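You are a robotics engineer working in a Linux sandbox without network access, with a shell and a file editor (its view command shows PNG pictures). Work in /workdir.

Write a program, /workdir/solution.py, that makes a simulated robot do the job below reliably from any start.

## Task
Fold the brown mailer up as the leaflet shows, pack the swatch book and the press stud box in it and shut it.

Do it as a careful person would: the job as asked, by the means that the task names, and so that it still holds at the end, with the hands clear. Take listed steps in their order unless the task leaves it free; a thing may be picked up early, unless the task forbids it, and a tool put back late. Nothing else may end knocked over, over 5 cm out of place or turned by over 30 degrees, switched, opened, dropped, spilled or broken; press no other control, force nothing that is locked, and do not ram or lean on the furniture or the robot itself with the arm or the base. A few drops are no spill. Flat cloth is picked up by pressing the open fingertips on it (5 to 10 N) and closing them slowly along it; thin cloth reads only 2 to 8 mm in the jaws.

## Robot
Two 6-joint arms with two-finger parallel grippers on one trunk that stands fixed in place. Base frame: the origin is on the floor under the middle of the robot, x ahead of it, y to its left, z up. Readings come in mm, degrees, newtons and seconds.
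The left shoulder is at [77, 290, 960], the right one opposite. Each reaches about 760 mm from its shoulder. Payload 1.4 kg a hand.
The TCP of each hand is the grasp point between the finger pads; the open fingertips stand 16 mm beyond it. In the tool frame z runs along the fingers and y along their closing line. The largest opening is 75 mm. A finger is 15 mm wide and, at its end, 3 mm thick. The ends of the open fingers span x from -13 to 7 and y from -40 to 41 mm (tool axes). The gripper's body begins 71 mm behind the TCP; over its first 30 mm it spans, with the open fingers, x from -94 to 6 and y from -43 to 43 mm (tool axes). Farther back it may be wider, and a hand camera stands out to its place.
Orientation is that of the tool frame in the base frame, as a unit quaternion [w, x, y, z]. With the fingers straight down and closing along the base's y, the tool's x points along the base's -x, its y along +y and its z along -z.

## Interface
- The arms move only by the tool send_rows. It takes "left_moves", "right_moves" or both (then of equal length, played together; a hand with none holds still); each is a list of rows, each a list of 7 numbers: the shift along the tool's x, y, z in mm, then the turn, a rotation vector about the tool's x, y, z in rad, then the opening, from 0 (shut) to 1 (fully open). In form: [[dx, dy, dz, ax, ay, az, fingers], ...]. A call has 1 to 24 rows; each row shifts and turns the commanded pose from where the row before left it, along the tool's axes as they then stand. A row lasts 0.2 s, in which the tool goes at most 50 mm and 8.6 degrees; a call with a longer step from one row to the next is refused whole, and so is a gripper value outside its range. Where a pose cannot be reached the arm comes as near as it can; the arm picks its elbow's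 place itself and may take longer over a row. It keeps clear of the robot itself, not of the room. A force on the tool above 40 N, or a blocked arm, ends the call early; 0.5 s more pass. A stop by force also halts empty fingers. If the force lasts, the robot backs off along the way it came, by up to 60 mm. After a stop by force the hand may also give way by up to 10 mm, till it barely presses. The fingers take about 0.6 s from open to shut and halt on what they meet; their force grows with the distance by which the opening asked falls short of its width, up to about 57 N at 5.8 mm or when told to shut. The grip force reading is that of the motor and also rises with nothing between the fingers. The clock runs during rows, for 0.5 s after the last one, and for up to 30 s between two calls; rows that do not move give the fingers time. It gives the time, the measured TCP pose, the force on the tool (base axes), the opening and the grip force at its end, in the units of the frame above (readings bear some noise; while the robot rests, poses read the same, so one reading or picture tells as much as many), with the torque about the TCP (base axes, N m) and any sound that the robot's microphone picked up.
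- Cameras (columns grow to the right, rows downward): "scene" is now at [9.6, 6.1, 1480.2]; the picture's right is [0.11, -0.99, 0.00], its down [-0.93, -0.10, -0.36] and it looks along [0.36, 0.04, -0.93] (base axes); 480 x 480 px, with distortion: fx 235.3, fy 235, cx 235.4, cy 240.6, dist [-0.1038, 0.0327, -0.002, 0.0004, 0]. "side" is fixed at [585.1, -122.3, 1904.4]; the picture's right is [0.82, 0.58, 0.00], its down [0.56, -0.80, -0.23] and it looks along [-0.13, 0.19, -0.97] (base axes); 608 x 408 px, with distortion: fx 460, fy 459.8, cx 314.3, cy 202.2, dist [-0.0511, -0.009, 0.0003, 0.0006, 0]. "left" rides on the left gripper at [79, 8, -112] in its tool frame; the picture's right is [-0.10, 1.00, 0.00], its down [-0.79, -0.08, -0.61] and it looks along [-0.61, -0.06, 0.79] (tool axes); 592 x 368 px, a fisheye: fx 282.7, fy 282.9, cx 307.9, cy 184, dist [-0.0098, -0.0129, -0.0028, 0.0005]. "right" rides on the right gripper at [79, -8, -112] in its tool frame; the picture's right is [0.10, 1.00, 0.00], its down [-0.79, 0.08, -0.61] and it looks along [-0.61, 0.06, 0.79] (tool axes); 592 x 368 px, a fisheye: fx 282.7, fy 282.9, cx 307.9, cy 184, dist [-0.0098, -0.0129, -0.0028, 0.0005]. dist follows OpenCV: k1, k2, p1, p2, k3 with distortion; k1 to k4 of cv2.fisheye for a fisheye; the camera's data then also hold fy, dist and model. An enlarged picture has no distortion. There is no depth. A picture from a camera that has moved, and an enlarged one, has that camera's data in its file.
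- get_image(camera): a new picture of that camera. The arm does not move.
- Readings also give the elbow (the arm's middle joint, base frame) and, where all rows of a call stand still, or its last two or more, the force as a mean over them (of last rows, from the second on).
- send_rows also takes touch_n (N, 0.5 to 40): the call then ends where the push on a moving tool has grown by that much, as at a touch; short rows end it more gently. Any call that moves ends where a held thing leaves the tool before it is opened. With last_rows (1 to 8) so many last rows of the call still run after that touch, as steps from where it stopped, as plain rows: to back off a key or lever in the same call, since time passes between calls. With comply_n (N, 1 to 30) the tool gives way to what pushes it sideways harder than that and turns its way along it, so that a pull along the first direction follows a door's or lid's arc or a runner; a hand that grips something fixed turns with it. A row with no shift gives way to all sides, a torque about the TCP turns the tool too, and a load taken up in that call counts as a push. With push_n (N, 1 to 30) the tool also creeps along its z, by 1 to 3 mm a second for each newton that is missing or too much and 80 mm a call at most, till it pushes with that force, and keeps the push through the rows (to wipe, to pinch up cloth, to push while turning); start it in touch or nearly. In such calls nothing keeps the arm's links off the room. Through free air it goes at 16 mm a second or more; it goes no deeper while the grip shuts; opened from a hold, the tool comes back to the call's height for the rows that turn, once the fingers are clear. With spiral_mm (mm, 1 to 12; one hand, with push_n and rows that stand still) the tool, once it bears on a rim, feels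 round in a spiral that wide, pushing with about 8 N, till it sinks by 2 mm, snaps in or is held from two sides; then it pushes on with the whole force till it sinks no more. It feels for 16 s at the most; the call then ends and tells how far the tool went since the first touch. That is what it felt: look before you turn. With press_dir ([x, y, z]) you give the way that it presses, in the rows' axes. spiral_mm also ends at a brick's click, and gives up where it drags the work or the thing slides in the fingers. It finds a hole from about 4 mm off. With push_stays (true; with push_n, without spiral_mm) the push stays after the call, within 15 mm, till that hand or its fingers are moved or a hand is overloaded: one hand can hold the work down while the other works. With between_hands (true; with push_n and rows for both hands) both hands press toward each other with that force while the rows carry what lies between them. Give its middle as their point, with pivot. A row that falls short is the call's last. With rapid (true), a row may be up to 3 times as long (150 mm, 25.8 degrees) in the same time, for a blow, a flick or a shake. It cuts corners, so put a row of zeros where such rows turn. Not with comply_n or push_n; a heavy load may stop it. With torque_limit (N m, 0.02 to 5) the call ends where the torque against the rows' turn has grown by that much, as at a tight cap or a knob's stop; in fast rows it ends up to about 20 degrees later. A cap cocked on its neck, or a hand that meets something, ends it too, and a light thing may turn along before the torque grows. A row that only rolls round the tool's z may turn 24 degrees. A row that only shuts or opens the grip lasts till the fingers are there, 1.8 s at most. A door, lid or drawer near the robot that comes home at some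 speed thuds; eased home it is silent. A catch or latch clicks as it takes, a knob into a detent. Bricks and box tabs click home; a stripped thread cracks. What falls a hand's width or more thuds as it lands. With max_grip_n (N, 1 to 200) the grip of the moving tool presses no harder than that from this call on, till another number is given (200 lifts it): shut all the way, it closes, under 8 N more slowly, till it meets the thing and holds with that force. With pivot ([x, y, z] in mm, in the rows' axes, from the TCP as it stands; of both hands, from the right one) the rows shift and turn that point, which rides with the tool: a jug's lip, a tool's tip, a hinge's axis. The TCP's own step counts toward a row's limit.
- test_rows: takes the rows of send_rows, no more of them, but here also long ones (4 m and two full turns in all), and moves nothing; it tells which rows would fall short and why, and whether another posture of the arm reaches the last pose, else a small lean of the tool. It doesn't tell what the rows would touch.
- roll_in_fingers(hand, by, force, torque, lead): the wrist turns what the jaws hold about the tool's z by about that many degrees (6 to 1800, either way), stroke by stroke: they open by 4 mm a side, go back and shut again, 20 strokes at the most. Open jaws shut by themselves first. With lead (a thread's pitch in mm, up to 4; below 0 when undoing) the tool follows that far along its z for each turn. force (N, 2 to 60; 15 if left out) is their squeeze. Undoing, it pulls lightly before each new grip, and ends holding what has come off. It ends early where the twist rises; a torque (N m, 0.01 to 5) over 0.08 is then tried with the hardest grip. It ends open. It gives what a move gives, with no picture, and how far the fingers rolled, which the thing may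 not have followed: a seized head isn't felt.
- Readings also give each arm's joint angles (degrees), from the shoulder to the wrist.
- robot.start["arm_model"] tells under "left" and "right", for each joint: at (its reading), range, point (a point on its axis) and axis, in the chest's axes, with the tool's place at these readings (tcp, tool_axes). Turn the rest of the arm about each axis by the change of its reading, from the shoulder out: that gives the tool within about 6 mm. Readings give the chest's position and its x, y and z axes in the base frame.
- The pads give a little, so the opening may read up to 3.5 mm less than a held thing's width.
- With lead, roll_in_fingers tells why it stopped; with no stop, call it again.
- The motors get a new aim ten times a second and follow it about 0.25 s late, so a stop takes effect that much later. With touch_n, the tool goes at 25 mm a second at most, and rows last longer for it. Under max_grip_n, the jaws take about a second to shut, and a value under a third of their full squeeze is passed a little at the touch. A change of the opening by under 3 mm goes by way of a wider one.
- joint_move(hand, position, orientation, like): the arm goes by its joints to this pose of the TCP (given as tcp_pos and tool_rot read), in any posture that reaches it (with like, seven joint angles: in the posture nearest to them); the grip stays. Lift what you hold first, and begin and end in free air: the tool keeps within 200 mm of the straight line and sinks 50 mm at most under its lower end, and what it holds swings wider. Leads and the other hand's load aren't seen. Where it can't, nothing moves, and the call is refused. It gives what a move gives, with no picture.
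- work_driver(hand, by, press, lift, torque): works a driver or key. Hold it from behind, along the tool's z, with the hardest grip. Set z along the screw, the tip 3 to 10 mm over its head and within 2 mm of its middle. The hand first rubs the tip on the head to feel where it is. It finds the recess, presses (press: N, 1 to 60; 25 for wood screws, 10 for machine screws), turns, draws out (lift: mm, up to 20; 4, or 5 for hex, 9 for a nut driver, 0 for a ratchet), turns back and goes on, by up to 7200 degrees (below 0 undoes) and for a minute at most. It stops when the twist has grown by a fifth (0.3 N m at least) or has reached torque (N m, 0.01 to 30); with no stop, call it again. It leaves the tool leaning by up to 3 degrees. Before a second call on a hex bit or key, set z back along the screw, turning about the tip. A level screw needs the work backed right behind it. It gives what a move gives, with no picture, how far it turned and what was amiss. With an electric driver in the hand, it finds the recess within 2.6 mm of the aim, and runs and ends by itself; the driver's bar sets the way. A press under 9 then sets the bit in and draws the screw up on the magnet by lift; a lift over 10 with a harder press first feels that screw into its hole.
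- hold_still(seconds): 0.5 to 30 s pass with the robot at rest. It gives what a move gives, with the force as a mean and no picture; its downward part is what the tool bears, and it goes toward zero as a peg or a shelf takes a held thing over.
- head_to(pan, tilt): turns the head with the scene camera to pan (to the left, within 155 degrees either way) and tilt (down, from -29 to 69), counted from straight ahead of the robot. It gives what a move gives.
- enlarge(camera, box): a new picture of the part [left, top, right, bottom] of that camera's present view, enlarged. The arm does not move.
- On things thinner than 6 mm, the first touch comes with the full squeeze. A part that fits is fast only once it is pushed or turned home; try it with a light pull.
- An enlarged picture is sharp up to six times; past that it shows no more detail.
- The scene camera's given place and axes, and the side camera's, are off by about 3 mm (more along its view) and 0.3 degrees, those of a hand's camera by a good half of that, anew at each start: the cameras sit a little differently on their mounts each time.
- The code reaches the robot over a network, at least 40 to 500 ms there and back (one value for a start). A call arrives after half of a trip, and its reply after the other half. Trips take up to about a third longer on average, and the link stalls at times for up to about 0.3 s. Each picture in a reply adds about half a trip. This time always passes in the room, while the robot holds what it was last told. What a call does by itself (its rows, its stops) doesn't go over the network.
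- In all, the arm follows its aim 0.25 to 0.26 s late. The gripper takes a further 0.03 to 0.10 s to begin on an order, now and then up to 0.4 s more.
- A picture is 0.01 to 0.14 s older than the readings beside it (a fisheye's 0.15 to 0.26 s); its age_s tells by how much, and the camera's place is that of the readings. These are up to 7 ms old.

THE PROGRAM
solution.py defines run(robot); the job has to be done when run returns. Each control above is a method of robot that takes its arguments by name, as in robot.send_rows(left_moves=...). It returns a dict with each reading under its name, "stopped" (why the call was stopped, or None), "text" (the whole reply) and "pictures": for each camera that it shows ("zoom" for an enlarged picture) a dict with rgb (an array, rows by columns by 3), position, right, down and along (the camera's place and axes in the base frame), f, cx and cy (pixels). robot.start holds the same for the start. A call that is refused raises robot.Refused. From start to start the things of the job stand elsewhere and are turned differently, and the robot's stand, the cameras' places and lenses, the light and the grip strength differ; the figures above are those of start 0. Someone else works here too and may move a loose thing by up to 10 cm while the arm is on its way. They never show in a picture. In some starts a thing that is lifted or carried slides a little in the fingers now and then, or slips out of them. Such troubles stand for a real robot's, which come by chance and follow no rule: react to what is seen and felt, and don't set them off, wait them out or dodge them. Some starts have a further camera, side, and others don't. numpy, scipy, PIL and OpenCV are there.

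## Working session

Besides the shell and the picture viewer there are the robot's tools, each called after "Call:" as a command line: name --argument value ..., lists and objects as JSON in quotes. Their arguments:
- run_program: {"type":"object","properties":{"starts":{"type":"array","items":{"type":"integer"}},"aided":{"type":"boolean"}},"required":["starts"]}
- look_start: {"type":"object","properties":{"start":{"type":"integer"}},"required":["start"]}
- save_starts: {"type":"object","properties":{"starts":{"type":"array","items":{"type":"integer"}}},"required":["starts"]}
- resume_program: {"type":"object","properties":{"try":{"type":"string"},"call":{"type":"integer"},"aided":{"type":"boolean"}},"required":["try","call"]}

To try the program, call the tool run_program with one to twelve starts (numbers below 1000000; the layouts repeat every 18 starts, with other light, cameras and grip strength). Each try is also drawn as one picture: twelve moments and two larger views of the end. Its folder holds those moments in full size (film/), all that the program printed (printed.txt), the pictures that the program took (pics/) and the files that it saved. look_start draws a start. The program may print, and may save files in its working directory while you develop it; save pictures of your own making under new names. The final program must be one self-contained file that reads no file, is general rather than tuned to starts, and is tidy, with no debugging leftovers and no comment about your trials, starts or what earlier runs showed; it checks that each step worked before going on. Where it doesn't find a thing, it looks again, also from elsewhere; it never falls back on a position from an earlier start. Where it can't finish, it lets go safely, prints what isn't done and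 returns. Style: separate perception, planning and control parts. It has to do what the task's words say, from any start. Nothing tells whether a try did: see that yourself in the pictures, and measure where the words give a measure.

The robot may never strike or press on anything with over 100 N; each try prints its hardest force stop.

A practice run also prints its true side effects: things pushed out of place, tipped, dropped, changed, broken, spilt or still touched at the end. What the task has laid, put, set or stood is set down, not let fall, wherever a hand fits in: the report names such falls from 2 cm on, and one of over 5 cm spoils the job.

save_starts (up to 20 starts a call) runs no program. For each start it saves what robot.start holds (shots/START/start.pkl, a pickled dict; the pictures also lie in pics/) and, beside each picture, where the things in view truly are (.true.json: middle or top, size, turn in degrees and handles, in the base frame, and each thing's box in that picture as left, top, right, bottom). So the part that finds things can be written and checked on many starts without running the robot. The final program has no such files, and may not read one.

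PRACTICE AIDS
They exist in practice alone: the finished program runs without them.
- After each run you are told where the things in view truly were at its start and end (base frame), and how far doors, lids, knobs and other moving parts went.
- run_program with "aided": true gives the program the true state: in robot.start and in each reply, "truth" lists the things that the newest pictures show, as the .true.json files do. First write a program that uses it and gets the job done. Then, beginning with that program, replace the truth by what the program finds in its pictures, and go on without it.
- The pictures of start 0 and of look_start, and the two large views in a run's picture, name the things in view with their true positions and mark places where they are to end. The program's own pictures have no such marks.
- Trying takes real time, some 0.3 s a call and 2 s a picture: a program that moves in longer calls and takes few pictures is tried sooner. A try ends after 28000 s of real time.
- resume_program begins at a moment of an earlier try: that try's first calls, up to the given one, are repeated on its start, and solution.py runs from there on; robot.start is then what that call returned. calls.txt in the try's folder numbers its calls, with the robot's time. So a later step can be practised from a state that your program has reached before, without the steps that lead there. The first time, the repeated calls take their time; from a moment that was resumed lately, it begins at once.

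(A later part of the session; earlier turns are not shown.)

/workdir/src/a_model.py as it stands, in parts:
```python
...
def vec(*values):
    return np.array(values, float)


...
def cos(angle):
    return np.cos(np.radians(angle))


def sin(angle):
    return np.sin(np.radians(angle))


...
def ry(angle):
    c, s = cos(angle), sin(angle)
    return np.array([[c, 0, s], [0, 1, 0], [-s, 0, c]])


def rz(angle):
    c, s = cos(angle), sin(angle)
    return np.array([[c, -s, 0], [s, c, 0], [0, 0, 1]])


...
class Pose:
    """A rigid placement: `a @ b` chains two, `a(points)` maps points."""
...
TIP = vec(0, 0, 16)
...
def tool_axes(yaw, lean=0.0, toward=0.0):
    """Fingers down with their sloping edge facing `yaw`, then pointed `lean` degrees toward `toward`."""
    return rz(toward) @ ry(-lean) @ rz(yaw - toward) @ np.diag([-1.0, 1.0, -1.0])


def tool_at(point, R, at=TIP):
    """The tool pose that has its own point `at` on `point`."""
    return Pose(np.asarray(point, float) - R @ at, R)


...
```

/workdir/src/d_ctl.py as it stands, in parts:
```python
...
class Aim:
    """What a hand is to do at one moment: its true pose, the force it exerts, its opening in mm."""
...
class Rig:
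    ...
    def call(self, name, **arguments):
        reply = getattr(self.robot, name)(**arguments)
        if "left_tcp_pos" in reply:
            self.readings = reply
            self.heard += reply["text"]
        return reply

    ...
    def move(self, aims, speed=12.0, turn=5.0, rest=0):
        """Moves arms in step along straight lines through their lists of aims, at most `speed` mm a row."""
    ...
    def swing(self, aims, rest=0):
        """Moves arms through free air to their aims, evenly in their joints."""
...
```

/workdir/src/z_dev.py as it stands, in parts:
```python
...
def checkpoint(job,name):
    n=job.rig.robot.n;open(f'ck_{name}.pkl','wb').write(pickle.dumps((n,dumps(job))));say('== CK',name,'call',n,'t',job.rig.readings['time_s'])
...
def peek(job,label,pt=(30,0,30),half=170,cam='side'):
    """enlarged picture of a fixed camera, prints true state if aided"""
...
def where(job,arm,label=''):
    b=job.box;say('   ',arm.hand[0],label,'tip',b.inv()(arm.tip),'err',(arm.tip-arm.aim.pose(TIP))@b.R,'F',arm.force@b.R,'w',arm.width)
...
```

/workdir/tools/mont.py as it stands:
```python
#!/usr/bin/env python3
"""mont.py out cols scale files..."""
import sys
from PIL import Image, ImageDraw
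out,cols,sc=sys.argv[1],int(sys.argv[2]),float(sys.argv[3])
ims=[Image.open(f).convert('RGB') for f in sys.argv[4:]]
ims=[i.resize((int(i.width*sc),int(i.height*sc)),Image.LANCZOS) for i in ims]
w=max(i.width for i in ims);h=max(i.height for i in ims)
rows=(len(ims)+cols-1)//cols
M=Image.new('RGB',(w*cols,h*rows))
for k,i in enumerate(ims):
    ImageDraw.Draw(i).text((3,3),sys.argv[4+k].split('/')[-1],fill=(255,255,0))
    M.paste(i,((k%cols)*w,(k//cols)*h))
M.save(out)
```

```bash
cd /workdir && cat src/b_see.py src/z_dev.py tools/build.py tools/last.sh; cat exp/e4.py
```

```text
# =============================================================================
# Perception
# =============================================================================

class View:
    """A picture with its camera's model and pose."""

    def __init__(self, picture, pose=None):
        self.data = picture
        self.rgb = np.asarray(picture["rgb"], np.float32)
        if pose is None:
            axes = np.column_stack([picture["right"], picture["down"], picture["along"]])
            pose = Pose(picture["position"], Rotation.from_matrix(axes).as_matrix())
        self.pose = pose

    def project(self, points, pose=None):
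        local = (pose or self.pose).inv()(points)
        x, y, z = local[..., 0], local[..., 1], local[..., 2]
        data = self.data
        if data.get("model") == "fisheye":
            r = np.hypot(x, y) + 1e-9
            t = np.minimum(np.arctan2(r, z), 1.5)
            k, t2 = data["dist"], t * t
            gain = t * (1 + t2 * (k[0] + t2 * (k[1] + t2 * (k[2] + t2 * k[3])))) / r
            x, y = x * gain, y * gain
        else:
            z = np.maximum(z, 1.0)
            x, y = x / z, y / z
            if data.get("dist") is not None:
                k1, k2, p1, p2, k3 = data["dist"]
                r2 = x * x + y * y
                gain = 1 + r2 * (k1 + r2 * (k2 + r2 * k3))
                x, y = (x * gain + 2 * p1 * x * y + p2 * (r2 + 2 * x * x),
                        y * gain + p1 * (r2 + 2 * y * y) + 2 * p2 * x * y)
        return np.stack([x * data["f"] + data["cx"], y * data.get("fy", data["f"]) + data["cy"]], -1)

    def shows(self, pixels, border=3):
        rows, columns = self.rgb.shape[:2]
        return np.all((pixels >= border) & (pixels <= (columns - 1 - border, rows - 1 - border)), axis=-1)


def sample(image, pixels):
    pixels = pixels.astype(np.float32)
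    return cv2.remap(image, pixels[..., 0], pixels[..., 1], cv2.INTER_LINEAR, borderMode=cv2.BORDER_REPLICATE)


def warmth(rgb):
    """High on brown card, near zero on grey, below zero on blue; shadows change it little."""
    return (rgb[..., 0] - rgb[..., 2]) / (rgb.mean(-1) + 12)


def redness(rgb):
    """Near zero on card and on grey, high on red-brown."""
    return (rgb[..., 0] - 2 * rgb[..., 1] + rgb[..., 2]) / (rgb.mean(-1) + 12)


def image_normals(view, points, normals, tangents, pose=None):
    """Pixels of edge points, and the unit directions across the edges in the picture."""
    pixels = view.project(points, pose)
    along = view.project(points + tangents, pose) - pixels
    across = unit(np.stack([along[:, 1], -along[:, 0]], 1))
    outward = ((view.project(points + normals, pose) - pixels) * across).sum(1)
    return pixels, across * np.where(outward < 0, -1, 1)[:, None]


def card_edge_offsets(view, pixels, across, reach):
    """How far along `across` the card gives way to the table, and where that was found at all."""
    light = view.rgb.mean(-1)
    steps = np.arange(-reach - 3, reach + 3.01, 0.25)
    lines = pixels[:, None] + steps[None, :, None] * across[:, None]
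    warm = sample(cv2.GaussianBlur(warmth(view.rgb), (0, 0), 0.7), lines)
    lit = sample(light, lines)
    plausible = (lit[:, :-24] > 35) & (lit[:, 24:] > 0.45 * lit[:, :-24]) & (warm[:, :-24] - warm[:, 24:] > 0.22)
    score = np.where(plausible, warm[:, 6:-18] - warm[:, 18:-6], 0)
    best = score.argmax(1)
    found = (score.max(1) > 0.13) & (best > 0) & (best < score.shape[1] - 1) & view.shows(pixels)
    rough = steps[best + 12]
    fine = rough[:, None] + np.arange(-3, 3.01, 0.5)
    colours = sample(view.rgb, pixels[:, None] + fine[..., None] * across[:, None])
    card, ground = colours[:, :2].mean(1), colours[:, -2:].mean(1)
    only_card = card - ground * ((card * ground).sum(1) / ((ground * ground).sum(1) + 1))[:, None]
    share = (colours * only_card[:, None]).sum(2) / ((card * only_card).sum(1) + 1e-3)[:, None]
    return rough + np.clip((share[:, 2:-2].mean(1) - 0.5) * 4.5, -1, 1), found


def robust_step(jacobian, offsets, prior, x, reach):
    """One outlier-proof Gauss-Newton step toward measured edge offsets."""
    step = np.zeros(len(x))
    for i in range(8):
        left = offsets - jacobian @ step
        weight = 1 / (1 + (left / max(0.5, reach * 0.7 ** i / 2)) ** 2) ** 2
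        information = jacobian.T @ (jacobian * weight[:, None])
        step = np.linalg.solve(information + prior, jacobian.T @ (weight * offsets) - prior @ x)
    return step, information, int((np.abs(offsets - jacobian @ step) < 0.8).sum())


def fit_blank(view, blank, spread, reaches):
    """Fits the flat blank's outline to a view.

    Returns the blank's pose, the information on its six nudges, and the count of edge points that agree.
    """
    flat, flat_normals = edge_samples(OUTLINE)
    faces_camera = ((blank.inv()(view.pose.p) - flat) * flat_normals).sum(1) > 0
    flat[:, 2] = np.where(faces_camera, 0.5, CARD)
    x = np.zeros(6)
    for reach in reaches:
        pose = blank.nudged(x)
        normals = flat_normals @ pose.R.T
        pixels, across = image_normals(view, pose(flat), normals, np.cross(EZ, normals))
        offsets, found = card_edge_offsets(view, pixels, across, reach)
        jacobian = np.stack([((view.project(blank.nudged(x + 0.01 * e)(flat)) - pixels) * across).sum(1) / 0.01
                             for e in np.eye(6)], 1)
        prior = np.diag(1 / np.square(spread)) * (reach / 3) ** 2 * (2 if reach > 10 else 0.1)
        step, information, agreeing = robust_step(jacobian[found], offsets[found], prior, x, reach)
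        x = x + step
    return blank.nudged(x), information, agreeing


def top_view(view, xs, ys, z):
    """The picture laid out on a level plane, rows along x and columns along y, and what of it is in view."""
    grid = np.stack(np.meshgrid(xs, ys, [z], indexing="ij"), -1)[:, :, 0]
    pixels = view.project(grid)
    return sample(view.rgb, pixels), view.shows(pixels)


def search_blank(view, cell=5.0):
    """The rough pose of the flat blank anywhere on the table, and how well it matches (1 is perfect)."""
    xs, ys = np.arange(-160, 1000, cell), np.arange(-760, 760, cell)
    rgb, shown = top_view(view, xs, ys, TABLE_Z)
    warm = warmth(rgb)
    middle = warm[np.ix_((xs > 280) & (xs < 720), np.abs(ys) < 400)]
    grey, brown = np.percentile(middle, (25, 93))
    card = np.clip((warm - grey) / max(brown - grey, 0.25), 0, 1) * (redness(rgb) < 0.22) * shown
    half = int(330 / cell)
    best = (-1, None)
    for heading in range(-180, 180, 4):
        corners = OUTLINE @ rz(heading)[:2, :2].T / cell + half
        inside = cv2.fillPoly(np.zeros((2 * half + 1,) * 2, np.float32), [np.int32(corners[:, ::-1] * 16)], 1, shift=4)
        rim = cv2.dilate(inside, np.ones((9, 9))) - inside
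        score = cv2.matchTemplate(card.astype(np.float32), inside / inside.sum() - rim / rim.sum(), cv2.TM_CCORR)
        row, column = np.unravel_index(score.argmax(), score.shape)
        if score[row, column] > best[0]:
            best = (score[row, column], on_table(xs[row + half], ys[column + half], heading))
    return best[1], best[0]


def fingertip_pixel(view, near):
    """The end of a dark fingertip against a plain bright ground, or None."""
    u0, v0 = np.round(near).astype(int) - (22, 18)
    patch = cv2.resize(view.rgb[v0:v0 + 36, u0:u0 + 44].mean(-1), None, fx=4, fy=4, interpolation=cv2.INTER_CUBIC)
    dark, bright = np.percentile(patch[-24:], 8), np.median(patch[:60])
    if bright < 1.8 * dark or np.percentile(patch[:20], 3) < 0.7 * bright:
        return None
    labels = cv2.connectedComponents((patch < (dark + bright) / 2).astype(np.uint8))[1]
    v, u = np.nonzero(labels == np.bincount(labels[-1], minlength=2)[1:].argmax() + 1)
    if not len(v):
        return None
    return vec(u0 + (u[v < v.min() + 12].mean() + 0.5) / 4 - 0.5, v0 + v.min() / 4 - 0.5)


def fit_arm_errors(hand, shots, blank):
    """Calibrates an arm from (joint readings, slack, picture) shots of the flat blank, fingers shut.

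    Returns the errors and the count of shots that agree with them.
    """
    errors = ArmErrors(hand)
    corner = vec(6.2, 0, 16)
    tips = [fingertip_pixel(view, view.project(corner))
            for view in (View(picture, errors.camera) for _, _, picture in shots)]
    tips = [tip for tip in tips if tip is not None]
    lens = View(shots[0][2])
    wobble = np.diag(np.square([0.5, 0.5, 0.4, 0.12, 0.12, 0.12]))
    sightings = {}

    def misfit(guess, i):
        in_camera, whiten = sightings[i]
        return whiten @ (guess.tool(*shots[i][:2]) @ guess.camera @ in_camera).minus(blank)

    def residuals(params):
        guess = ArmErrors(hand, params)
        parts = [(params - guess.EXPECTED) / guess.SPREAD] + [misfit(guess, i) for i in sightings]
        if tips:
            parts.append((lens.project(corner, guess.camera) - np.median(tips, axis=0)) / 0.4)
        return np.concatenate(parts)

    for again in (False, True):
        for i, (q, slack, picture) in enumerate(shots):
            view = View(picture, errors.tool(q, slack) @ errors.camera)
            reaches = (8, 5, 3, 3) if again else (40, 30, 20, 12, 8, 5, 3, 3)
            seen, information, agreeing = fit_blank(view, blank, (25, 25, 15, 4, 4, 4), reaches)
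            sightings.pop(i, None)
            if agreeing > 80:
                doubt = np.linalg.inv(information / 0.4 ** 2 + 1e-3 * np.eye(6)) + wobble
                sightings[i] = (view.pose.inv() @ seen, np.linalg.cholesky(np.linalg.inv(doubt)).T)
            if i == len(shots) - 1 or (not again and len(sightings) <= 2):
                errors = ArmErrors(hand, least_squares(residuals, errors.params, loss="soft_l1", f_scale=2.5,
                                                       x_scale=errors.SPREAD, ftol=1e-4).x)
    return errors, sum(np.linalg.norm(misfit(errors, i)) < 8 for i in sightings)


# ---- development harness ----
import pickle, base64, zlib, traceback, sys, io
np.set_printoptions(precision=1, suppress=True, linewidth=200, legacy='1.25')
_OUT=None;_SEEN=set()
def say(*a):
    print(*[round(float(x),2) if isinstance(x,(float,np.floating)) else x for x in a],file=_OUT,flush=True)
class Spy:
    def __init__(s,robot,n): s._r=robot;s.start=robot.start;s.Refused=robot.Refused;s.n=n;s.log=[];s.keys=set(robot.start)|{'taken','truth','left_mean force','right_mean force'}
    def __getattr__(s,name):
        def f(**k):
            s.n+=1
            r=getattr(s._r,name)(**k)
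            s.log.append((s.n,name,k,{a:b for a,b in r.items()}))
            ex={a:r[a] for a in r if a not in s.keys and 'allow a turn' not in a and 'of its own' not in a}
            odd=[l for l in r['text'].split('\n') if ':' not in l and name not in('enlarge','get_image')]
            if ex or r['stopped'] or odd: say('  #',s.n,name,r['stopped'],ex,odd)
            return r
        return f
class _P(pickle.Pickler):
    def persistent_id(s,o):
        if isinstance(o,Spy): return 'robot'
        if isinstance(o,type) and globals().get(o.__name__) is o and o.__name__!='Rotation': return o.__name__
        if isinstance(o,np.ndarray) and o.size>50000: return o.shape
def dumps(o): b=io.BytesIO();_P(b).dump(o);return b.getvalue()
def loads(b,spy=None):
    class U(pickle.Unpickler):
        def persistent_load(s,i): return spy if i=='robot' else np.zeros(i,'f') if isinstance(i,tuple) else globals()[i]
    return U(io.BytesIO(b)).load()
def checkpoint(job,name):
    n=job.rig.robot.n;open(f'ck_{name}.pkl','wb').write(pickle.dumps((n,dumps(job))));say('== CK',name,'call',n,'t',job.rig.readings['time_s'])
ABBR={'front wall':'F','back wall':'B','lid':'lid','tuck flap':'tuck'}
for _n in('left','right'):
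    for _a,_b in(('front ear','fe'),('back ear','be'),('outer wall','o'),('wall top','t'),('inner wall','i'),('lid wing','w')): ABBR[_n+' '+_a]=_n[0].upper()+_b
def peek(job,label,pt=(30,0,30),half=170,cam='side'):
    """enlarged picture of a fixed camera, prints true state if aided"""
    if cam=='scene': v=job.scene
    elif cam=='side': v=job._side
    if cam in SIDE: r=job.rig.call('get_image',camera=cam)
    else:
        if v is None: return
        P=job.box(pt);c=v.project(P);b=half*v.data['f']/v.pose.inv()(P)[2];H,W=v.rgb.shape[:2]
        r=job.rig.call('enlarge',camera=cam,box=[int(x) for x in np.clip(np.r_[c-b,c+b],0,[W,H,W,H])])
    a={};s=''
    for t in r.get('truth') or []:
        if 'moves' in t: a[ABBR[t['name'][13:]]]=t['now']
        if t['name']=='brown mailer': s=f"box d{job.box.inv()(t['centre']).round()} a{wrap(t['yaw']+90-job.box.heading):.0f} t{t['tilt']}"
    say('[%d]'%job.rig.robot.n,label,s,' '.join(f'{k}={v:.0f}' for k,v in sorted(a.items()) if abs(v)>.9))
    im=list(r['pictures'].values())[0]['rgb'];cv2.imwrite('pk_%03d_%s.jpg'%(job.rig.robot.n,label.replace(' ','_')),im[...,::-1])
    return a
def where(job,arm,label=''):
    b=job.box;say('   ',arm.hand[0],label,'tip',b.inv()(arm.tip),'err',(arm.tip-arm.aim.pose(TIP))@b.R,'F',arm.force@b.R,'w',arm.width)
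def run(robot):
    global _OUT
    _OUT=open('out.txt','w');spy=Spy(robot,0)
    try:
        if STATE:
            spy.n,b=pickle.loads(zlib.decompress(base64.b64decode(STATE)));job=loads(b,spy)
            if 'left_tcp_pos' in robot.start: job.rig.readings=robot.start
            spy.keys|=set(job.rig.readings)
        else:
            job=Job(spy);p=robot.start['pictures'].get('side');job._side=View(p) if p else None
        experiment(job)
    except Exception:
        say(traceback.format_exc()[-900:])
    pickle.dump([(n,a,k,{x:({c:{u:w for u,w in p.items() if u!='rgb'} for c,p in y.items()} if x=='pictures' else y) for x,y in r.items()}) for n,a,k,r in spy.log],open('log.pkl','wb'))
#!/usr/bin/env python3
"""build.py exp_file [run ckname]  -> solution.py (dev build)"""
import sys,glob,zlib,base64,pickle
src=''.join(open(f).read() for f in sorted(glob.glob('/workdir/src/[a-z]_*.py')))
st=''
if len(sys.argv)>2:
    run=glob.glob(f'/workdir/runs/{sys.argv[2]}*')[0];b=open(f'{run}/ck_{sys.argv[3]}.pkl','rb').read();print('resume',run.split('/')[-1],'call',pickle.loads(b)[0]);st=base64.b64encode(zlib.compress(b)).decode()
code=src+f'\nSTATE="{st}"\n'+open(sys.argv[1]).read()
compile(code,'solution.py','exec');open('/workdir/solution.py','w').write(code)
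#!/bin/bash
# last.sh [cols scale [filter]] : print out.txt of newest run and montage its peeks
cd /workdir; R=$(ls -dt runs/*|head -1); echo $R $(date +%T); sed 's/  */ /g' $R/out.txt
F=$(ls $R/pk_*.jpg 2>/dev/null | grep -E "${3:-.}"); [ -n "$F" ] && tools/mont.py pics/m.png ${1:-4} ${2:-0.6} $F
def experiment(job):
    rig=job.rig;L,R=rig.arms
    B=job.box
    def A(p,Rm,f=(0,0,0),g=None,at=TIP): return Aim(B@tool_at(p,Rm,at),B.R@vec(*f),g)
    def W(l=''): rig.call('hold_still',seconds=1.0);where(job,R,l)
    RL=tool_axes(-90,20,-90);rig.move({L:[A((0,40,3),RL),A((0,40,30),RL)]})
    RL=tool_axes(-90,30,-90);rig.move({L:[A((0,70,30),RL),A((0,70,6),RL),A((0,70,6),RL,(0,0,-22))]})
    RR=tool_axes(0,0,90)
    rig.swing({R:A((0,-260,60),RR)})
    for nm,y,z in(('table',-275,0),('card',-150,3)):
        rig.move({R:[A((0,y,20),RR),A((0,y,z),RR,(0,0,-5))]});W(nm)
        for f in (3,5,7,9): rig.move({R:[A((0,y,z),RR,(0,f-1,-5)),A((0,y,z),RR,(0,f,-5))]});W(nm)
        rig.move({R:[A((0,y,z),RR),A((0,y,20),RR)]})
    RR=tool_axes(0,2,90)
    rig.move({R:[A((0,-245,20),RR)]})
    rig.move({R:[A((0,-243,1),RR,(0,0,-1)),A((0,-232,1),RR,(0,2,-1.5)),A((0,-232,1),RR,(0,4,-1.5))]},speed=4)
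    def arc(th,fr,ft,r=128):
        return A((0,-103-r*cos(th)-3,r*sin(th)),RR,fr*vec(0,cos(th),-sin(th))+ft*vec(0,sin(th),cos(th)))
    for th,fr in((7,3.5),(15,3),(25,2),(35,1.5),(45,1)):
        rig.move({R:[arc(th,fr,.3)]},speed=2.5);W();peek(job,f'lift{th}',(0,-130,30),130)
    rig.move({R:[A((0,-240,80),RR),A((0,-270,60),RR)]},rest=3);peek(job,'rel',(0,-130,30),130)
    rig.call('hold_still',seconds=10);peek(job,'wait',(0,-130,30),130)
    checkpoint(job,'a')
```

View /workdir/start0/pics/000_side.png

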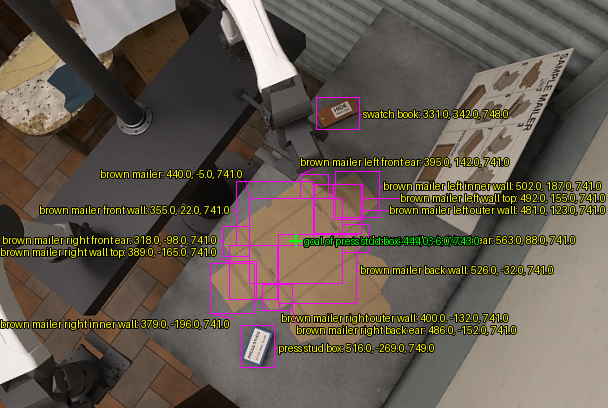

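```bash
cd /workdir && ls pics runs; ls runs/009_start13 runs/009_start13/film; cat runs/009_start13/out.txt | sed 's/  */ /g'; cat shots/13/*side*.true.json 2>/dev/null | head -c 3000; ls shots/13 shots/13/pics
```

```text
pics:
all_scene_0.png
all_scene_1.png
all_side_0.png
all_side_1.png
cal.pkl
m.png
m2.png
rect.png

runs:
002_start5
003_start5
004_start0
004_start13
004_start3
005_start13
006_start13
007_start13
008_start13
009_start13
runs/009_start13:
calls.txt
ck_a.pkl
film
film.png
log.pkl
out.txt
pics
pk_071_lift7.jpg
pk_074_lift15.jpg
pk_077_lift25.jpg
pk_080_lift35.jpg
pk_083_lift45.jpg
pk_085_rel.jpg
pk_087_wait.jpg
printed.txt
solution.py

runs/009_start13/film:
00_78s.png
01_83s.png
02_90s.png
03_96s.png
04_102s.png
05_110s.png
06_125s.png
07_131s.png
08_140s.png
09_149s.png
10_165s.png
11_165s.png
 r table tip [ -1.5 -273.4 0.5] err [-1.5 1.6 0.5] F [ 0.2 -0.8 -7. ] w 0.0
 r table tip [ -2.2 -272.6 0.2] err [-2.2 2.4 0.2] F [ 0.9 2.5 -7. ] w 0.0
 r table tip [ -1.9 -273. 0.4] err [-1.9 2. 0.4] F [ 0.4 4.5 -7.4] w 0.0
 r table tip [ -1.7 -270.8 0.6] err [-1.7 4.2 0.6] F [ 0.6 5.4 -7. ] w 0.0
 r table tip [ -1.3 -264.5 0.9] err [-1.3 10.5 0.9] F [ 0.1 6.2 -8.4] w 0.0
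 r card tip [ -0.3 -151.6 3.1] err [-0.3 -1.6 0.1] F [ 0.9 0.8 -6.4] w 0.0
 r card tip [ 0.2 -151. 3.5] err [ 0.2 -1. 0.5] F [-0.1 3.3 -8. ] w 0.0
 r card tip [ 0.3 -151.3 3.5] err [ 0.3 -1.3 0.5] F [-0.5 5.4 -7.5] w 0.0
 r card tip [ 1.5 -124.5 3.3] err [ 1.5 25.5 0.3] F [ 0.3 3. -4.7] w 0.0
 r card tip [ 8. -100.7 3.2] err [ 8. 49.3 0.2] F [ 0.3 0.8 -1.5] w 0.0
 r tip [ 0.5 -230.8 15.1] err [ 0.5 2.2 -0.5] F [0. 3. 0.4] w 0.0
[71] lift7 box d[-3. 3. 1.] a0 t0 Ri=2 Ro=4 Rt=3
 r tip [ 0.7 -228.4 31.3] err [ 0.7 1.2 -1.8] F [0.1 3. 0.6] w 0.0
[74] lift15 box d[-3. 3. 1.] a0 t0 Ri=6 Ro=8 Rt=6
 r tip [ 0.9 -213.4 52.2] err [ 0.9 8.6 -1.9] F [-0. 0.2 0.8] w 0.0
[77] lift25 box d[-3. 3. 1.] a0 t0 
 r tip [ 1. -203.6 72.1] err [ 1. 7.3 -1.3] F [-0. 0.1 0.7] w 0.0
[80] lift35 box d[-3. 3. 1.] a0 t0 
 r tip [ 0.2 -191.7 89.4] err [ 0.2 4.8 -1.1] F [-0.2 0.3 0.7] w 0.0
[83] lift45 box d[-3. 3. 1.] a0 t0 
[85] rel box d[-3. 3. 1.] a0 t0 
[87] wait box d[-3. 3. 1.] a0 t0 
== CK a call 87 t 164.9
shots/13:
pics
start.pkl

shots/13/pics:
000_left.json
000_left.png
000_left.true.json
000_right.json
000_right.png
000_right.true.json
000_scene.json
000_scene.png
000_scene.true.json
000_side.json
000_side.png
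000_side.true.json
```

```bash
cd /workdir && python3 -c "
import json,glob
seen={}
for f in glob.glob('shots/*/pics/*.true.json'):
    d=json.load(open(f))
    for t in (d if isinstance(d,list) else d.get('things',d)):
        seen.setdefault(t['name'],t)
for k,t in seen.items():
    if 'left' in k: continue
    print({a:b for a,b in t.items() if a not in('box','centre','top')})
"; cat runs/009_start13/printed.txt | head -20
```

```text
{'name': 'brown mailer', 'size': [206.0, 118.0, 3.0], 'yaw': -106.0, 'tilt': 0, 'foot_top_z': [740.0, 743.0]}
{'name': 'swatch book', 'size': [110.0, 49.0, 17.0], 'yaw': -159.0, 'tilt': 0, 'foot_top_z': [740.0, 757.0]}
{'name': 'brown mailer inside', 'size': [162.0, 91.0], 'yaw': -106.0}
{'name': 'press stud box', 'size': [85.0, 52.0, 18.0], 'yaw': -36.0, 'tilt': 0, 'foot_top_z': [740.0, 758.0]}
{'name': 'brown mailer right inner wall', 'handles': [[348.0, -217.0, 741.0]], 'moves': 'turns', 'axis': [-0.96, 0.27, 0.0], 'pivot': [362.0, -167.0, 741.0], 'now': 0.0, 'shut_open': [90.0, 0.0]}
{'name': 'brown mailer right wall top', 'moves': 'turns', 'axis': [-0.96, 0.27, 0.0], 'pivot': [364.0, -160.0, 741.0], 'now': 0.0, 'shut_open': [90.0, 0.0]}
{'name': 'brown mailer right outer wall', 'moves': 'turns', 'axis': [-0.96, 0.27, 0.0], 'pivot': [380.0, -101.0, 741.0], 'now': -0.0, 'shut_open': [90.0, 0.0]}
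{'name': 'brown mailer right front ear', 'handles': [[287.0, -121.0, 741.0]], 'moves': 'turns', 'axis': [-0.96, 0.27, 0.0], 'pivot': [294.0, -74.0, 741.0], 'now': -0.0, 'shut_open': [90.0, 0.0]}
{'name': 'brown mailer right back ear', 'handles': [[450.0, -166.0, 741.0]], 'moves': 'turns', 'axis': [-0.96, 0.27, 0.0], 'pivot': [468.0, -122.0, 741.0], 'now': 0.0, 'shut_open': [90.0, 0.0]}
{'name': 'brown mailer right lid wing', 'handles': [[555.0, -184.0, 741.0]], 'moves': 'turns', 'axis': [-0.96, 0.27, 0.0], 'pivot': [553.0, -138.0, 741.0], 'now': 0.0, 'shut_open': [90.0, 0.0]}
{'name': 'brown mailer front wall', 'moves': 'turns', 'axis': [0.27, 0.96, 0.0], 'pivot': [351.0, 14.0, 741.0], 'now': 0.0, 'shut_open': [90.0, 0.0]}
{'name': 'brown mailer back wall', 'moves': 'turns', 'axis': [-0.27, -0.96, 0.0], 'pivot': [465.0, -18.0, 741.0], 'now': -0.0, 'shut_open': [90.0, 0.0]}
{'name': 'brown mailer lid', 'moves': 'turns', 'axis': [-0.22, -0.98, 0.0], 'pivot': [416.0, 55.0, 741.0], 'now': -0.0, 'shut_open': [90.0, 0.0]}
{'name': 'mailer leaflet', 'size': [420.0, 193.0, 265.0], 'yaw': -92.0, 'tilt': 0, 'foot_top_z': [740.0, 1005.0]}
{'name': 'brown mailer tuck flap', 'handles': [[149.0, 140.0, 741.0]], 'moves': 'turns', 'axis': [0.51, 0.86, 0.0], 'pivot': [189.0, 117.0, 741.0], 'now': -0.0, 'shut_open': [90.0, 0.0]}
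```

```bash
cd /workdir && cat > exp/e5.py <<'E'
def experiment(job):
    rig=job.rig;L,R=rig.arms
    B=job.box
    def A(p,Rm,f=(0,0,0),g=None,at=TIP): return Aim(B@tool_at(p,Rm,at),B.R@vec(*f),g)
    def W(l=''): rig.call('hold_still',seconds=0.5);where(job,R,l)
    RL=tool_axes(-90,20,-90);rig.move({L:[A((0,40,3),RL),A((0,40,30),RL)]})
    RL=tool_axes(-90,35,-90);rig.move({L:[A((0,50,30),RL),A((0,50,6),RL),A((0,50,6),RL,(0,0,-18))]})
    g=60;fa=vec(6,31.5,16);fb=vec(6,-31.5,16);mid=vec(6,0,16)
    def O(yaw,roll,lean): return rz(yaw)@ry(-roll)@tool_axes(-90,lean,90)
    e=-233.4
    rig.swing({R:A((31.5,e-12,40),O(12,-2,0),g=g,at=fa)})
    rig.move({R:[A((31.5,e-8,8),O(12,-2,0),at=fa)]})
    rig.move({R:[A((31.5,e-8,0),O(12,-2,0),(0,0,-1),at=fa),A((31.5,e,0),O(12,-2,0),(0,2,-1.5),at=fa),A((31.5,e,0),O(12,-2,0),(0,4.5,-1.5),at=fa)]},speed=4)
    W('touch')
    rig.move({R:[A((31.5,e,13),O(12,11,0),(0,4,.3),at=fa)]},speed=2.5,turn=2.5)
    W('lift');peek(job,'lift',(0,-130,30),130)
    rig.move({R:[A((31.5,e,13),O(0,11,0),(0,4,.3),at=fa),A((-31.5,e,1),O(-6,11,0),(0,4,.3),at=fb)]},speed=2.5,turn=4)
    W('swap');peek(job,'swap',(0,-130,30),130)
    rig.move({R:[A((-31.5,e+6,10),O(-6,0,30),(0,2,.5),at=fb),A((0,e+8,10),O(0,0,30),(0,1,.5),at=mid)]},speed=2.5,turn=4)
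    W('lean');peek(job,'lean',(0,-130,30),130)
    rig.move({R:[A((0,-205,35),O(0,0,45),(0,0,0),at=mid)]},speed=5)
    W('in');peek(job,'in',(0,-130,30),130)
    checkpoint(job,'under')
    def arc(th,r=52): return A((0,-103.3-r*cos(th)-1.5*sin(th),1.4+r*sin(th)),O(0,0,42),at=mid)
    rig.move({R:[A((0,-170,25),O(0,0,42),at=mid)]},speed=6)
    for th in (35,60,90,120):
        rig.move({R:[arc(t) for t in range(max(20,th-40),th+1,5)]},speed=6);W(f'b{th}');peek(job,f'bend{th}',(0,-130,30),130)
        rig.move({R:[arc(t) for t in range(th,max(10,th-55),-10)]},speed=10);W(f'r{th}');peek(job,f'rel{th}',(0,-130,30),130)
    rig.call('hold_still',seconds=15);peek(job,'wait',(0,-130,30),130)
    checkpoint(job,'a')
E
tools/build.py exp/e5.py 006 held
```

```text
resume 006_start13 call 41
```

Call:
resume_program --try "006_start13" --call 41 --aided true

```text
start 13: the program ran to its end; ended at 158 s after 45 calls; force stops 0; side effects: mailer is still touched; mailer right side is still touched; picture: runs/010_start13/film.png
truly, at the start (base frame, mm): brown mailer middle [373.0, 2.0, 741.0], turned -81.0 degrees; swatch book middle [355.0, 390.0, 748.0], turned 65.0 degrees; brown mailer inside top [377.0, 2.0, 743.0], turned -81.0 degrees; press stud box middle [308.0, -296.0, 749.0], turned 6.0 degrees; brown mailer left wall top middle [347.0, 168.0, 741.0], turned to 0.0 degrees (shut 90.0, open 0.0); brown mailer left inner wall middle [342.0, 200.0, 741.0], turned to 0.0 degrees (shut 90.0, open 0.0); brown mailer left outer wall middle [353.0, 134.0, 741.0], turned to -0.0 degrees (shut 90.0, open 0.0); brown mailer left back ear middle [441.0, 140.0, 741.0], turned to 0.0 degrees (shut 90.0, open 0.0); brown mailer left front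 ear middle [267.0, 113.0, 741.0], turned to -0.0 degrees (shut 90.0, open 0.0); brown mailer right front ear middle [305.0, -136.0, 741.0], turned to -0.0 degrees (shut 90.0, open 0.0); brown mailer right outer wall middle [394.0, -131.0, 741.0], turned to -0.0 degrees (shut 90.0, open 0.0); brown mailer right wall top middle [399.0, -164.0, 741.0], turned to 0.0 degrees (shut 90.0, open 0.0); brown mailer front wall middle [285.0, -12.0, 741.0], turned to 0.0 degrees (shut 90.0, open 0.0); brown mailer left lid wing middle [532.0, 142.0, 741.0], turned to 0.0 degrees (shut 90.0, open 0.0); brown mailer right inner wall middle [404.0, -197.0, 741.0], turned to 0.0 degrees (shut 90.0, open 0.0); brown mailer back wall middle [462.0, 15.0, 741.0], turned to -0.0 degrees (shut 90.0, open 0.0)
truly, at the end (base frame, mm): brown mailer middle [375.0, 9.0, 741.0], turned -81.0 degrees; swatch book middle [355.0, 390.0, 748.0], turned 65.0 degrees; brown mailer inside top [378.0, 9.0, 743.0], turned -81.0 degrees; press stud box middle [308.0, -296.0, 749.0], turned 6.0 degrees; brown mailer right wall top middle [396.0, -119.0, 800.0], turned to 11.8 degrees (shut 90.0, open 0.0); brown mailer right inner wall middle [396.0, -123.0, 833.0], turned to 6.7 degrees (shut 90.0, open 0.0); brown mailer right outer wall middle [393.0, -106.0, 769.0], turned to 65.4 degrees (shut 90.0, open 0.0); brown mailer left outer wall middle [353.0, 141.0, 742.0], turned to 0.1 degrees (shut 90.0, open 0.0); brown mailer right front ear middle [308.0, -130.0, 742.0], turned to 0.0 degrees (shut 90.0, open 0.0); brown mailer front wall middle [286.0, -6.0, 742.0], turned to 0.2 degrees (shut 90.0, open 0.0); brown mailer back wall middle [463.0, 23.0, 741.0], turned to 0.0 degrees (shut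 90.0, open 0.0); brown mailer right back ear middle [482.0, -102.0, 742.0], turned to 0.0 degrees (shut 90.0, open 0.0); brown mailer left wall top middle [347.0, 174.0, 742.0], turned to -0.0 degrees (shut 90.0, open 0.0); brown mailer left front ear middle [267.0, 119.0, 742.0], turned to 0.0 degrees (shut 90.0, open 0.0); brown mailer left back ear middle [441.0, 147.0, 742.0], turned to 0.0 degrees (shut 90.0, open 0.0); brown mailer left inner wall middle [342.0, 207.0, 742.0], turned to -0.0 degrees (shut 90.0, open 0.0)
truly, parts that move: brown mailer left wall top turns from 90 (shut) to 0 (open) degrees: 0 at the start, 0 to 0 on the way, -0 at the end; brown mailer left inner wall turns from 90 (shut) to 0 (open) degrees: 0 at the start, 0 to 0 on the way, -0 at the end; brown mailer left outer wall turns from 90 (shut) to 0 (open) degrees: -0 at the start, -0 to 0.2 on the way, 0.1 at the end; brown mailer left back ear turns from 90 (shut) to 0 (open) degrees: 0 at the start, 0 to 0 on the way, 0 at the end; brown mailer left front ear turns from 90 (shut) to 0 (open) degrees: -0 at the start, -0 to -0 on the way, 0 at the end; brown mailer right front ear turns from 90 (shut) to 0 (open) degrees: -0 at the start, -0 to -0 on the way, 0 at the end; brown mailer right outer wall turns from 90 (shut) to 0 (open) degrees: -0 at the start, -0 to 110.4 on the way, 65.4 at the end; brown mailer right wall top turns from 90 (shut) to 0 (open) degrees: 0 at the start, 0 to 28 on the way, 11.8 at the end
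```

```bash
cd /workdir && tools/last.sh 5 0.55
```

```text
runs/010_start13 15:13:09
 r touch tip [ 2. -247.5 1.6] err [-0. -1.6 0.5] F [ 0. 5.4 -2. ] w 60.0
 r lift tip [ 3.4 -245. 8.1] err [0.9 0.7 1.1] F [-0.5 3.8 0.3] w 60.0
[50] lift box d[-3. 3. 1.] a0 t0 Ri=2 Ro=3 Rt=3
 r swap tip [ 0.2 -244.2 9.4] err [ 1.5 -1.6 2.4] F [-0.1 4.8 -0.1] w 60.0
[53] swap box d[-3. 3. 1.] a0 t0 Ri=3 Ro=3 Rt=3
 r lean tip [ -1.4 -232. 6.8] err [-1.4 -1.4 -0.2] F [ 1.2 2.1 -0.3] w 60.2
[56] lean box d[-3. 3. 1.] a0 t0 Ri=3 Ro=6 Rt=4
 r in tip [ 2.5 -218.4 27.8] err [ 2.5 -9.1 -3. ] F [ 0.9 1.8 -0.7] w 60.2
[59] in box d[-3. 3. 1.] a0 t0 Ri=10 Ro=9 Rt=11
== CK under call 59 t 109.4
 r b35 tip [ 12. -174.5 22.9] err [ 12. -23.3 -4.3] F [-0.8 8.9 -1.5] w 60.0
[63] bend35 box d[-0. 9. 1.] a0 t0 Ri=13 Ro=16 Rt=23
 r r35 tip [ 9.4 -174. 9.5] err [ 9.4 -15.6 -1.3] F [ 0.2 4.9 -1.8] w 60.2
[66] rel35 box d[-1. 9. 1.] a0 t0 Ri=18 Ro=4 Rt=28
 r b60 tip [ 7.4 -147.2 40.4] err [ 7.4 -12.1 -2. ] F [-1. 4.3 -0.9] w 60.0
[69] bend60 box d[-1. 10. 1.] a0 t0 Ri=6 Ro=45 Rt=12
 r r60 tip [ -0.6 -159.8 11.5] err [-0.6 -2.7 -3.6] F [ 0.6 -0.5 -0.3] w 60.2
[72] rel60 box d[-1. 10. 1.] a0 t0 Ri=7 Ro=25 Rt=12
 r b90 tip [ 3. -116.2 44.9] err [ 3. -6.9 -4.4] F [-1. 2.1 1. ] w 60.0
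[75] bend90 box d[-1. 10. 1.] a0 t0 Ri=7 Ro=77 Rt=12
 r r90 tip [ -0.5 -150. 29. ] err [-0.5 -1.4 -1.8] F [ 0.7 -0.3 -0.6] w 60.2
[78] rel90 box d[-1. 10. 1.] a0 t0 Ri=7 Ro=38 Rt=12
 r b120 tip [ 1.5 -86.8 43.8] err [ 1.5 -3.8 1.4] F [-0.2 1.3 -1.5] w 60.0
[81] bend120 box d[-1. 10. 1.] a0 t0 Ri=7 Ro=110 Rt=12
 r r120 tip [ -0.9 -126.6 46.4] err [-0.9 0.4 0.2] F [ 0.9 -0.5 -0.4] w 60.2
[84] rel120 box d[-1. 10. 1.] a0 t0 Ri=7 Ro=66 Rt=12
[86] wait box d[-0. 10. 1.] a0 t0 Ri=7 Ro=65 Rt=12
== CK a call 86 t 157.3
```

View /workdir/pics/m.png

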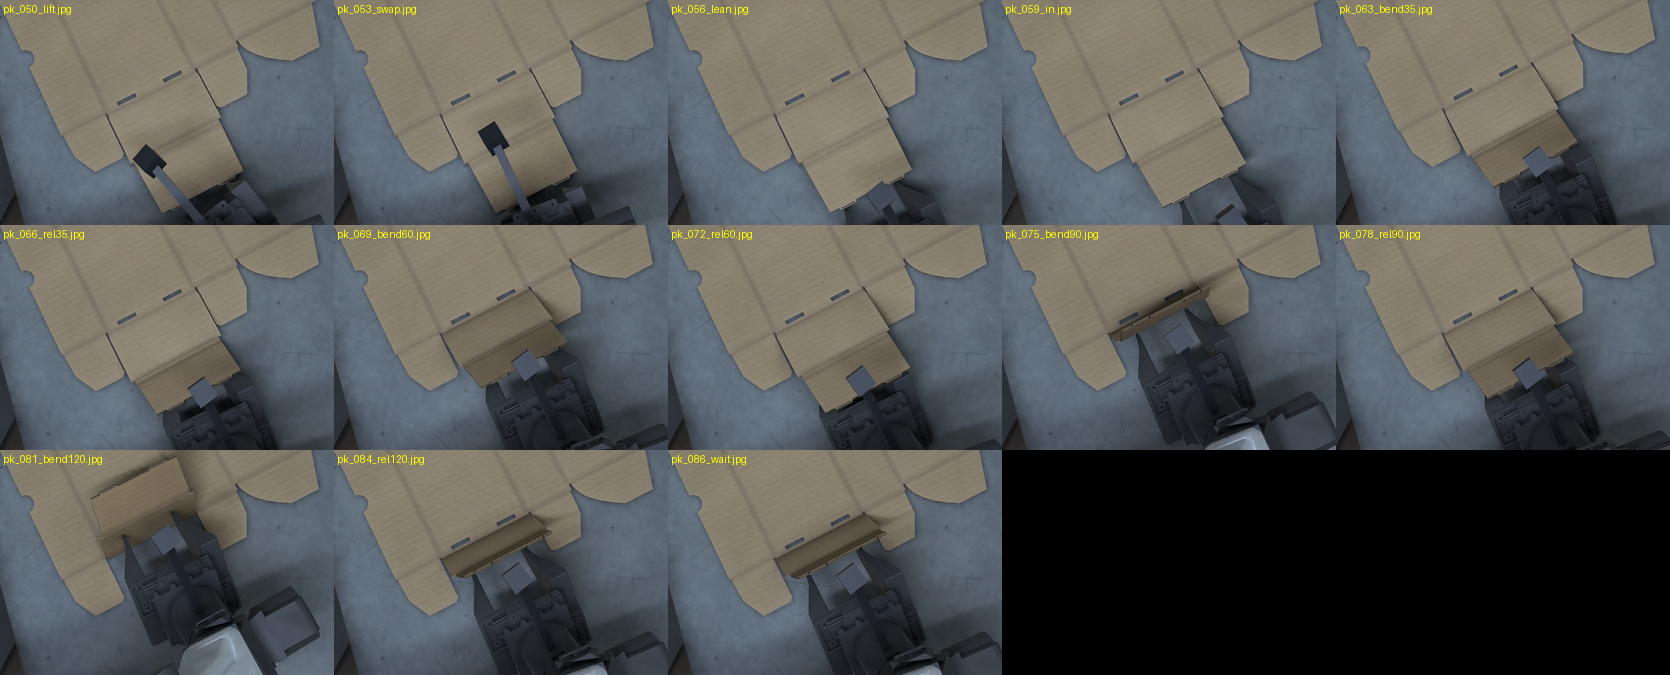

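```bash
cd /workdir
cat > exp/e6.py <<'E'
def experiment(job):
    rig=job.rig;L,R=rig.arms
    B=job.box=job.box@Pose((3,7,0))
    def A(p,Rm,f=(0,0,0),g=None,at=TIP): return Aim(B@tool_at(p,Rm,at),B.R@vec(*f),g)
    def W(l='',t=.5): rig.call('hold_still',seconds=t);where(job,R,l)
    mid=vec(6,0,16)
    def arc(th,r=52): return A((0,-103.3-r*cos(th)-1.5*sin(th),1.4+r*sin(th)-1.5*cos(th)),tool_axes(-90,np.clip(160-th,5,42),90),at=mid)
    for th,t in ((120,.5),(120,15),(135,.5),(150,.5),(150,15),(165,.5)):
        rig.move({R:[arc(t) for t in range(th-50,th+1,10)]},speed=10);W(f'b{th}',t);peek(job,f'bend{th}',(0,-100,30),130)
        rig.move({R:[arc(t) for t in range(th,th-61,-10)]},speed=10);peek(job,f'rel{th}',(0,-100,30),130)
    rig.call('hold_still',seconds=30);peek(job,'wait',(0,-130,30),130)
E
tools/build.py exp/e6.py 010 a
```

```text
resume 010_start13 call 86
```

Call:
resume_program --try "010_start13" --call 86 --aided true

```text
start 13: the program ran to its end; ended at 259 s after 32 calls; force stops 0; side effects: mailer is still touched; mailer right side is still touched; picture: runs/011_start13/film.png
truly, at the start (base frame, mm): brown mailer middle [373.0, 2.0, 741.0], turned -81.0 degrees; swatch book middle [355.0, 390.0, 748.0], turned 65.0 degrees; brown mailer inside top [377.0, 2.0, 743.0], turned -81.0 degrees; press stud box middle [308.0, -296.0, 749.0], turned 6.0 degrees; brown mailer left wall top middle [347.0, 168.0, 741.0], turned to 0.0 degrees (shut 90.0, open 0.0); brown mailer left inner wall middle [342.0, 200.0, 741.0], turned to 0.0 degrees (shut 90.0, open 0.0); brown mailer left outer wall middle [353.0, 134.0, 741.0], turned to -0.0 degrees (shut 90.0, open 0.0); brown mailer left back ear middle [441.0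, 140.0, 741.0], turned to 0.0 degrees (shut 90.0, open 0.0); brown mailer left front ear middle [267.0, 113.0, 741.0], turned to -0.0 degrees (shut 90.0, open 0.0); brown mailer right front ear middle [305.0, -136.0, 741.0], turned to -0.0 degrees (shut 90.0, open 0.0); brown mailer right outer wall middle [394.0, -131.0, 741.0], turned to -0.0 degrees (shut 90.0, open 0.0); brown mailer right wall top middle [399.0, -164.0, 741.0], turned to 0.0 degrees (shut 90.0, open 0.0); brown mailer front wall middle [285.0, -12.0, 741.0], turned to 0.0 degrees (shut 90.0, open 0.0); brown mailer left lid wing middle [532.0, 142.0, 741.0], turned to 0.0 degrees (shut 90.0, open 0.0); brown mailer right inner wall middle [404.0, -197.0, 741.0], turned to 0.0 degrees (shut 90.0, open 0.0); brown mailer back wall middle [462.0, 15.0, 741.0], turned to -0.0 degrees (shut 90.0, open 0.0)
truly, at the end (base frame, mm): brown mailer middle [375.0, 8.0, 741.0], turned -81.0 degrees; swatch book middle [355.0, 390.0, 748.0], turned 65.0 degrees; brown mailer inside top [379.0, 9.0, 743.0], turned -81.0 degrees; press stud box middle [308.0, -296.0, 749.0], turned 6.0 degrees; brown mailer right wall top middle [389.0, -76.0, 803.0], turned to 11.7 degrees (shut 90.0, open 0.0); brown mailer right outer wall middle [390.0, -85.0, 771.0], turned to 105.7 degrees (shut 90.0, open 0.0); brown mailer right inner wall middle [386.0, -58.0, 831.0], turned to 6.6 degrees (shut 90.0, open 0.0); brown mailer left outer wall middle [353.0, 141.0, 742.0], turned to 0.1 degrees (shut 90.0, open 0.0); brown mailer front wall middle [287.0, -6.0, 742.0], turned to 0.0 degrees (shut 90.0, open 0.0); brown mailer back wall middle [463.0, 23.0, 741.0], turned to 0.0 degrees (shut 90.0, open 0.0); brown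 mailer right back ear middle [482.0, -102.0, 742.0], turned to 0.0 degrees (shut 90.0, open 0.0); brown mailer right front ear middle [308.0, -130.0, 742.0], turned to 0.0 degrees (shut 90.0, open 0.0); brown mailer left wall top middle [348.0, 174.0, 742.0], turned to -0.0 degrees (shut 90.0, open 0.0); brown mailer left front ear middle [267.0, 119.0, 742.0], turned to 0.0 degrees (shut 90.0, open 0.0); brown mailer left back ear middle [441.0, 147.0, 742.0], turned to 0.1 degrees (shut 90.0, open 0.0); brown mailer left inner wall middle [342.0, 207.0, 742.0], turned to -0.0 degrees (shut 90.0, open 0.0)
truly, parts that move: brown mailer left wall top turns from 90 (shut) to 0 (open) degrees: 0 at the start, 0 to 0 on the way, -0 at the end; brown mailer left inner wall turns from 90 (shut) to 0 (open) degrees: 0 at the start, 0 to 0 on the way, -0 at the end; brown mailer left outer wall turns from 90 (shut) to 0 (open) degrees: -0 at the start, -0 to 0.2 on the way, 0.1 at the end; brown mailer left back ear turns from 90 (shut) to 0 (open) degrees: 0 at the start, 0 to 0.1 on the way, 0.1 at the end; brown mailer left front ear turns from 90 (shut) to 0 (open) degrees: -0 at the start, -0 to -0 on the way, 0 at the end; brown mailer right front ear turns from 90 (shut) to 0 (open) degrees: -0 at the start, -0 to -0 on the way, 0 at the end; brown mailer right outer wall turns from 90 (shut) to 0 (open) degrees: -0 at the start, -0 to 141.5 on the way, 105.7 at the end; brown mailer right wall top turns from 90 (shut) to 0 (open) degrees: 0 at the start, 0 to 28 on the way, 11.7 at the end
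```

```bash
cd /workdir && tools/last.sh 5 0.55
```

```text
runs/011_start13 15:17:35
 r b120 tip [ 1.8 -85.2 44.3] err [ 1.8 -2. 0.9] F [-0.6 1.5 0.5] w 60.0
[89] bend120 box d[-3. 3. 1.] a0 t0 Ri=7 Ro=120 Rt=12
[91] rel120 box d[-3. 3. 1.] a0 t0 Ri=7 Ro=65 Rt=12
 r b120 tip [ 0.6 -86.6 44.2] err [ 0.6 -3.4 0.9] F [-0.3 1.3 0.3] w 60.2
[94] bend120 box d[-3. 3. 1.] a0 t0 Ri=7 Ro=118 Rt=12
[96] rel120 box d[-3. 3. 1.] a0 t0 Ri=7 Ro=68 Rt=12
 r b135 tip [ 1.7 -74.7 39. ] err [ 1.7 -1.6 2.3] F [0.2 0.9 0.1] w 60.2
[99] bend135 box d[-3. 3. 1.] a0 t0 Ri=7 Ro=134 Rt=12
[101] rel135 box d[-3. 2. 1.] a0 t0 Ri=7 Ro=78 Rt=12
 r b150 tip [ -0.3 -72. 34.9] err [-0.3 -7.1 7.2] F [ 1.2 3.4 -4.6] w 60.2
[104] bend150 box d[-3. 2. 1.] a0 t0 Ri=7 Ro=140 Rt=12
[106] rel150 box d[-3. 2. 1.] a0 t0 Ri=7 Ro=92 Rt=12
 r b150 tip [ -0.8 -72.4 33.8] err [-0.8 -7.5 6.1] F [ 1.7 3.6 -5. ] w 60.2
[109] bend150 box d[-3. 2. 1.] a0 t0 Ri=7 Ro=140 Rt=12
[111] rel150 box d[-3. 2. 1.] a0 t0 Ri=7 Ro=92 Rt=12
 r b165 tip [ 0.4 -71.8 33.8] err [ 0.4 -12.4 18. ] F [ 2.8 6.2 -11. ] w 60.2
[114] bend165 box d[-3. 2. 1.] a0 t0 Ri=7 Ro=142 Rt=12
[116] rel165 box d[-3. 2. 1.] a0 t0 Ri=7 Ro=106 Rt=12
[118] wait box d[-3. 2. 1.] a0 t0 Ri=7 Ro=106 Rt=12
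```

```bash
cd /workdir && cat > exp/e6.py <<'E'
def experiment(job):
    rig=job.rig;L,R=rig.arms
    B=job.box=job.box@Pose((3,7,0))
    def A(p,Rm,f=(0,0,0),g=None,at=TIP): return Aim(B@tool_at(p,Rm,at),B.R@vec(*f),g)
    def W(l='',t=.5): rig.call('hold_still',seconds=t);where(job,R,l)
    mid=vec(6,0,16)
    def arc(th,r=52): return A((0,-103.3-r*cos(th)-1.5*sin(th),1.4+r*sin(th)-1.5*cos(th)),tool_axes(-90,np.clip(160-th,5,42),90),at=mid)
    away=A((0,-260,50),tool_axes(-90,42,90),at=mid)
    rig.move({R:[away]},speed=10);peek(job,'rel0',(0,-100,30),130)
    for th,t in ((120,20),(135,.5),(150,.5),(150,20),(165,.5)):
        rig.move({R:[arc(t) for t in range(th%15+60,th+1,15)]},speed=15);W(f'b{th}',t);peek(job,f'bend{th}',(0,-100,30),130)
        rig.move({R:[arc(t) for t in range(th,70,-15)]+[away]},speed=15);peek(job,f'rel{th}',(0,-100,30),130)
    rig.call('hold_still',seconds=30);peek(job,'wait',(0,-130,30),130)
E
tools/build.py exp/e6.py 010 a
```

```text
resume 010_start13 call 86
```

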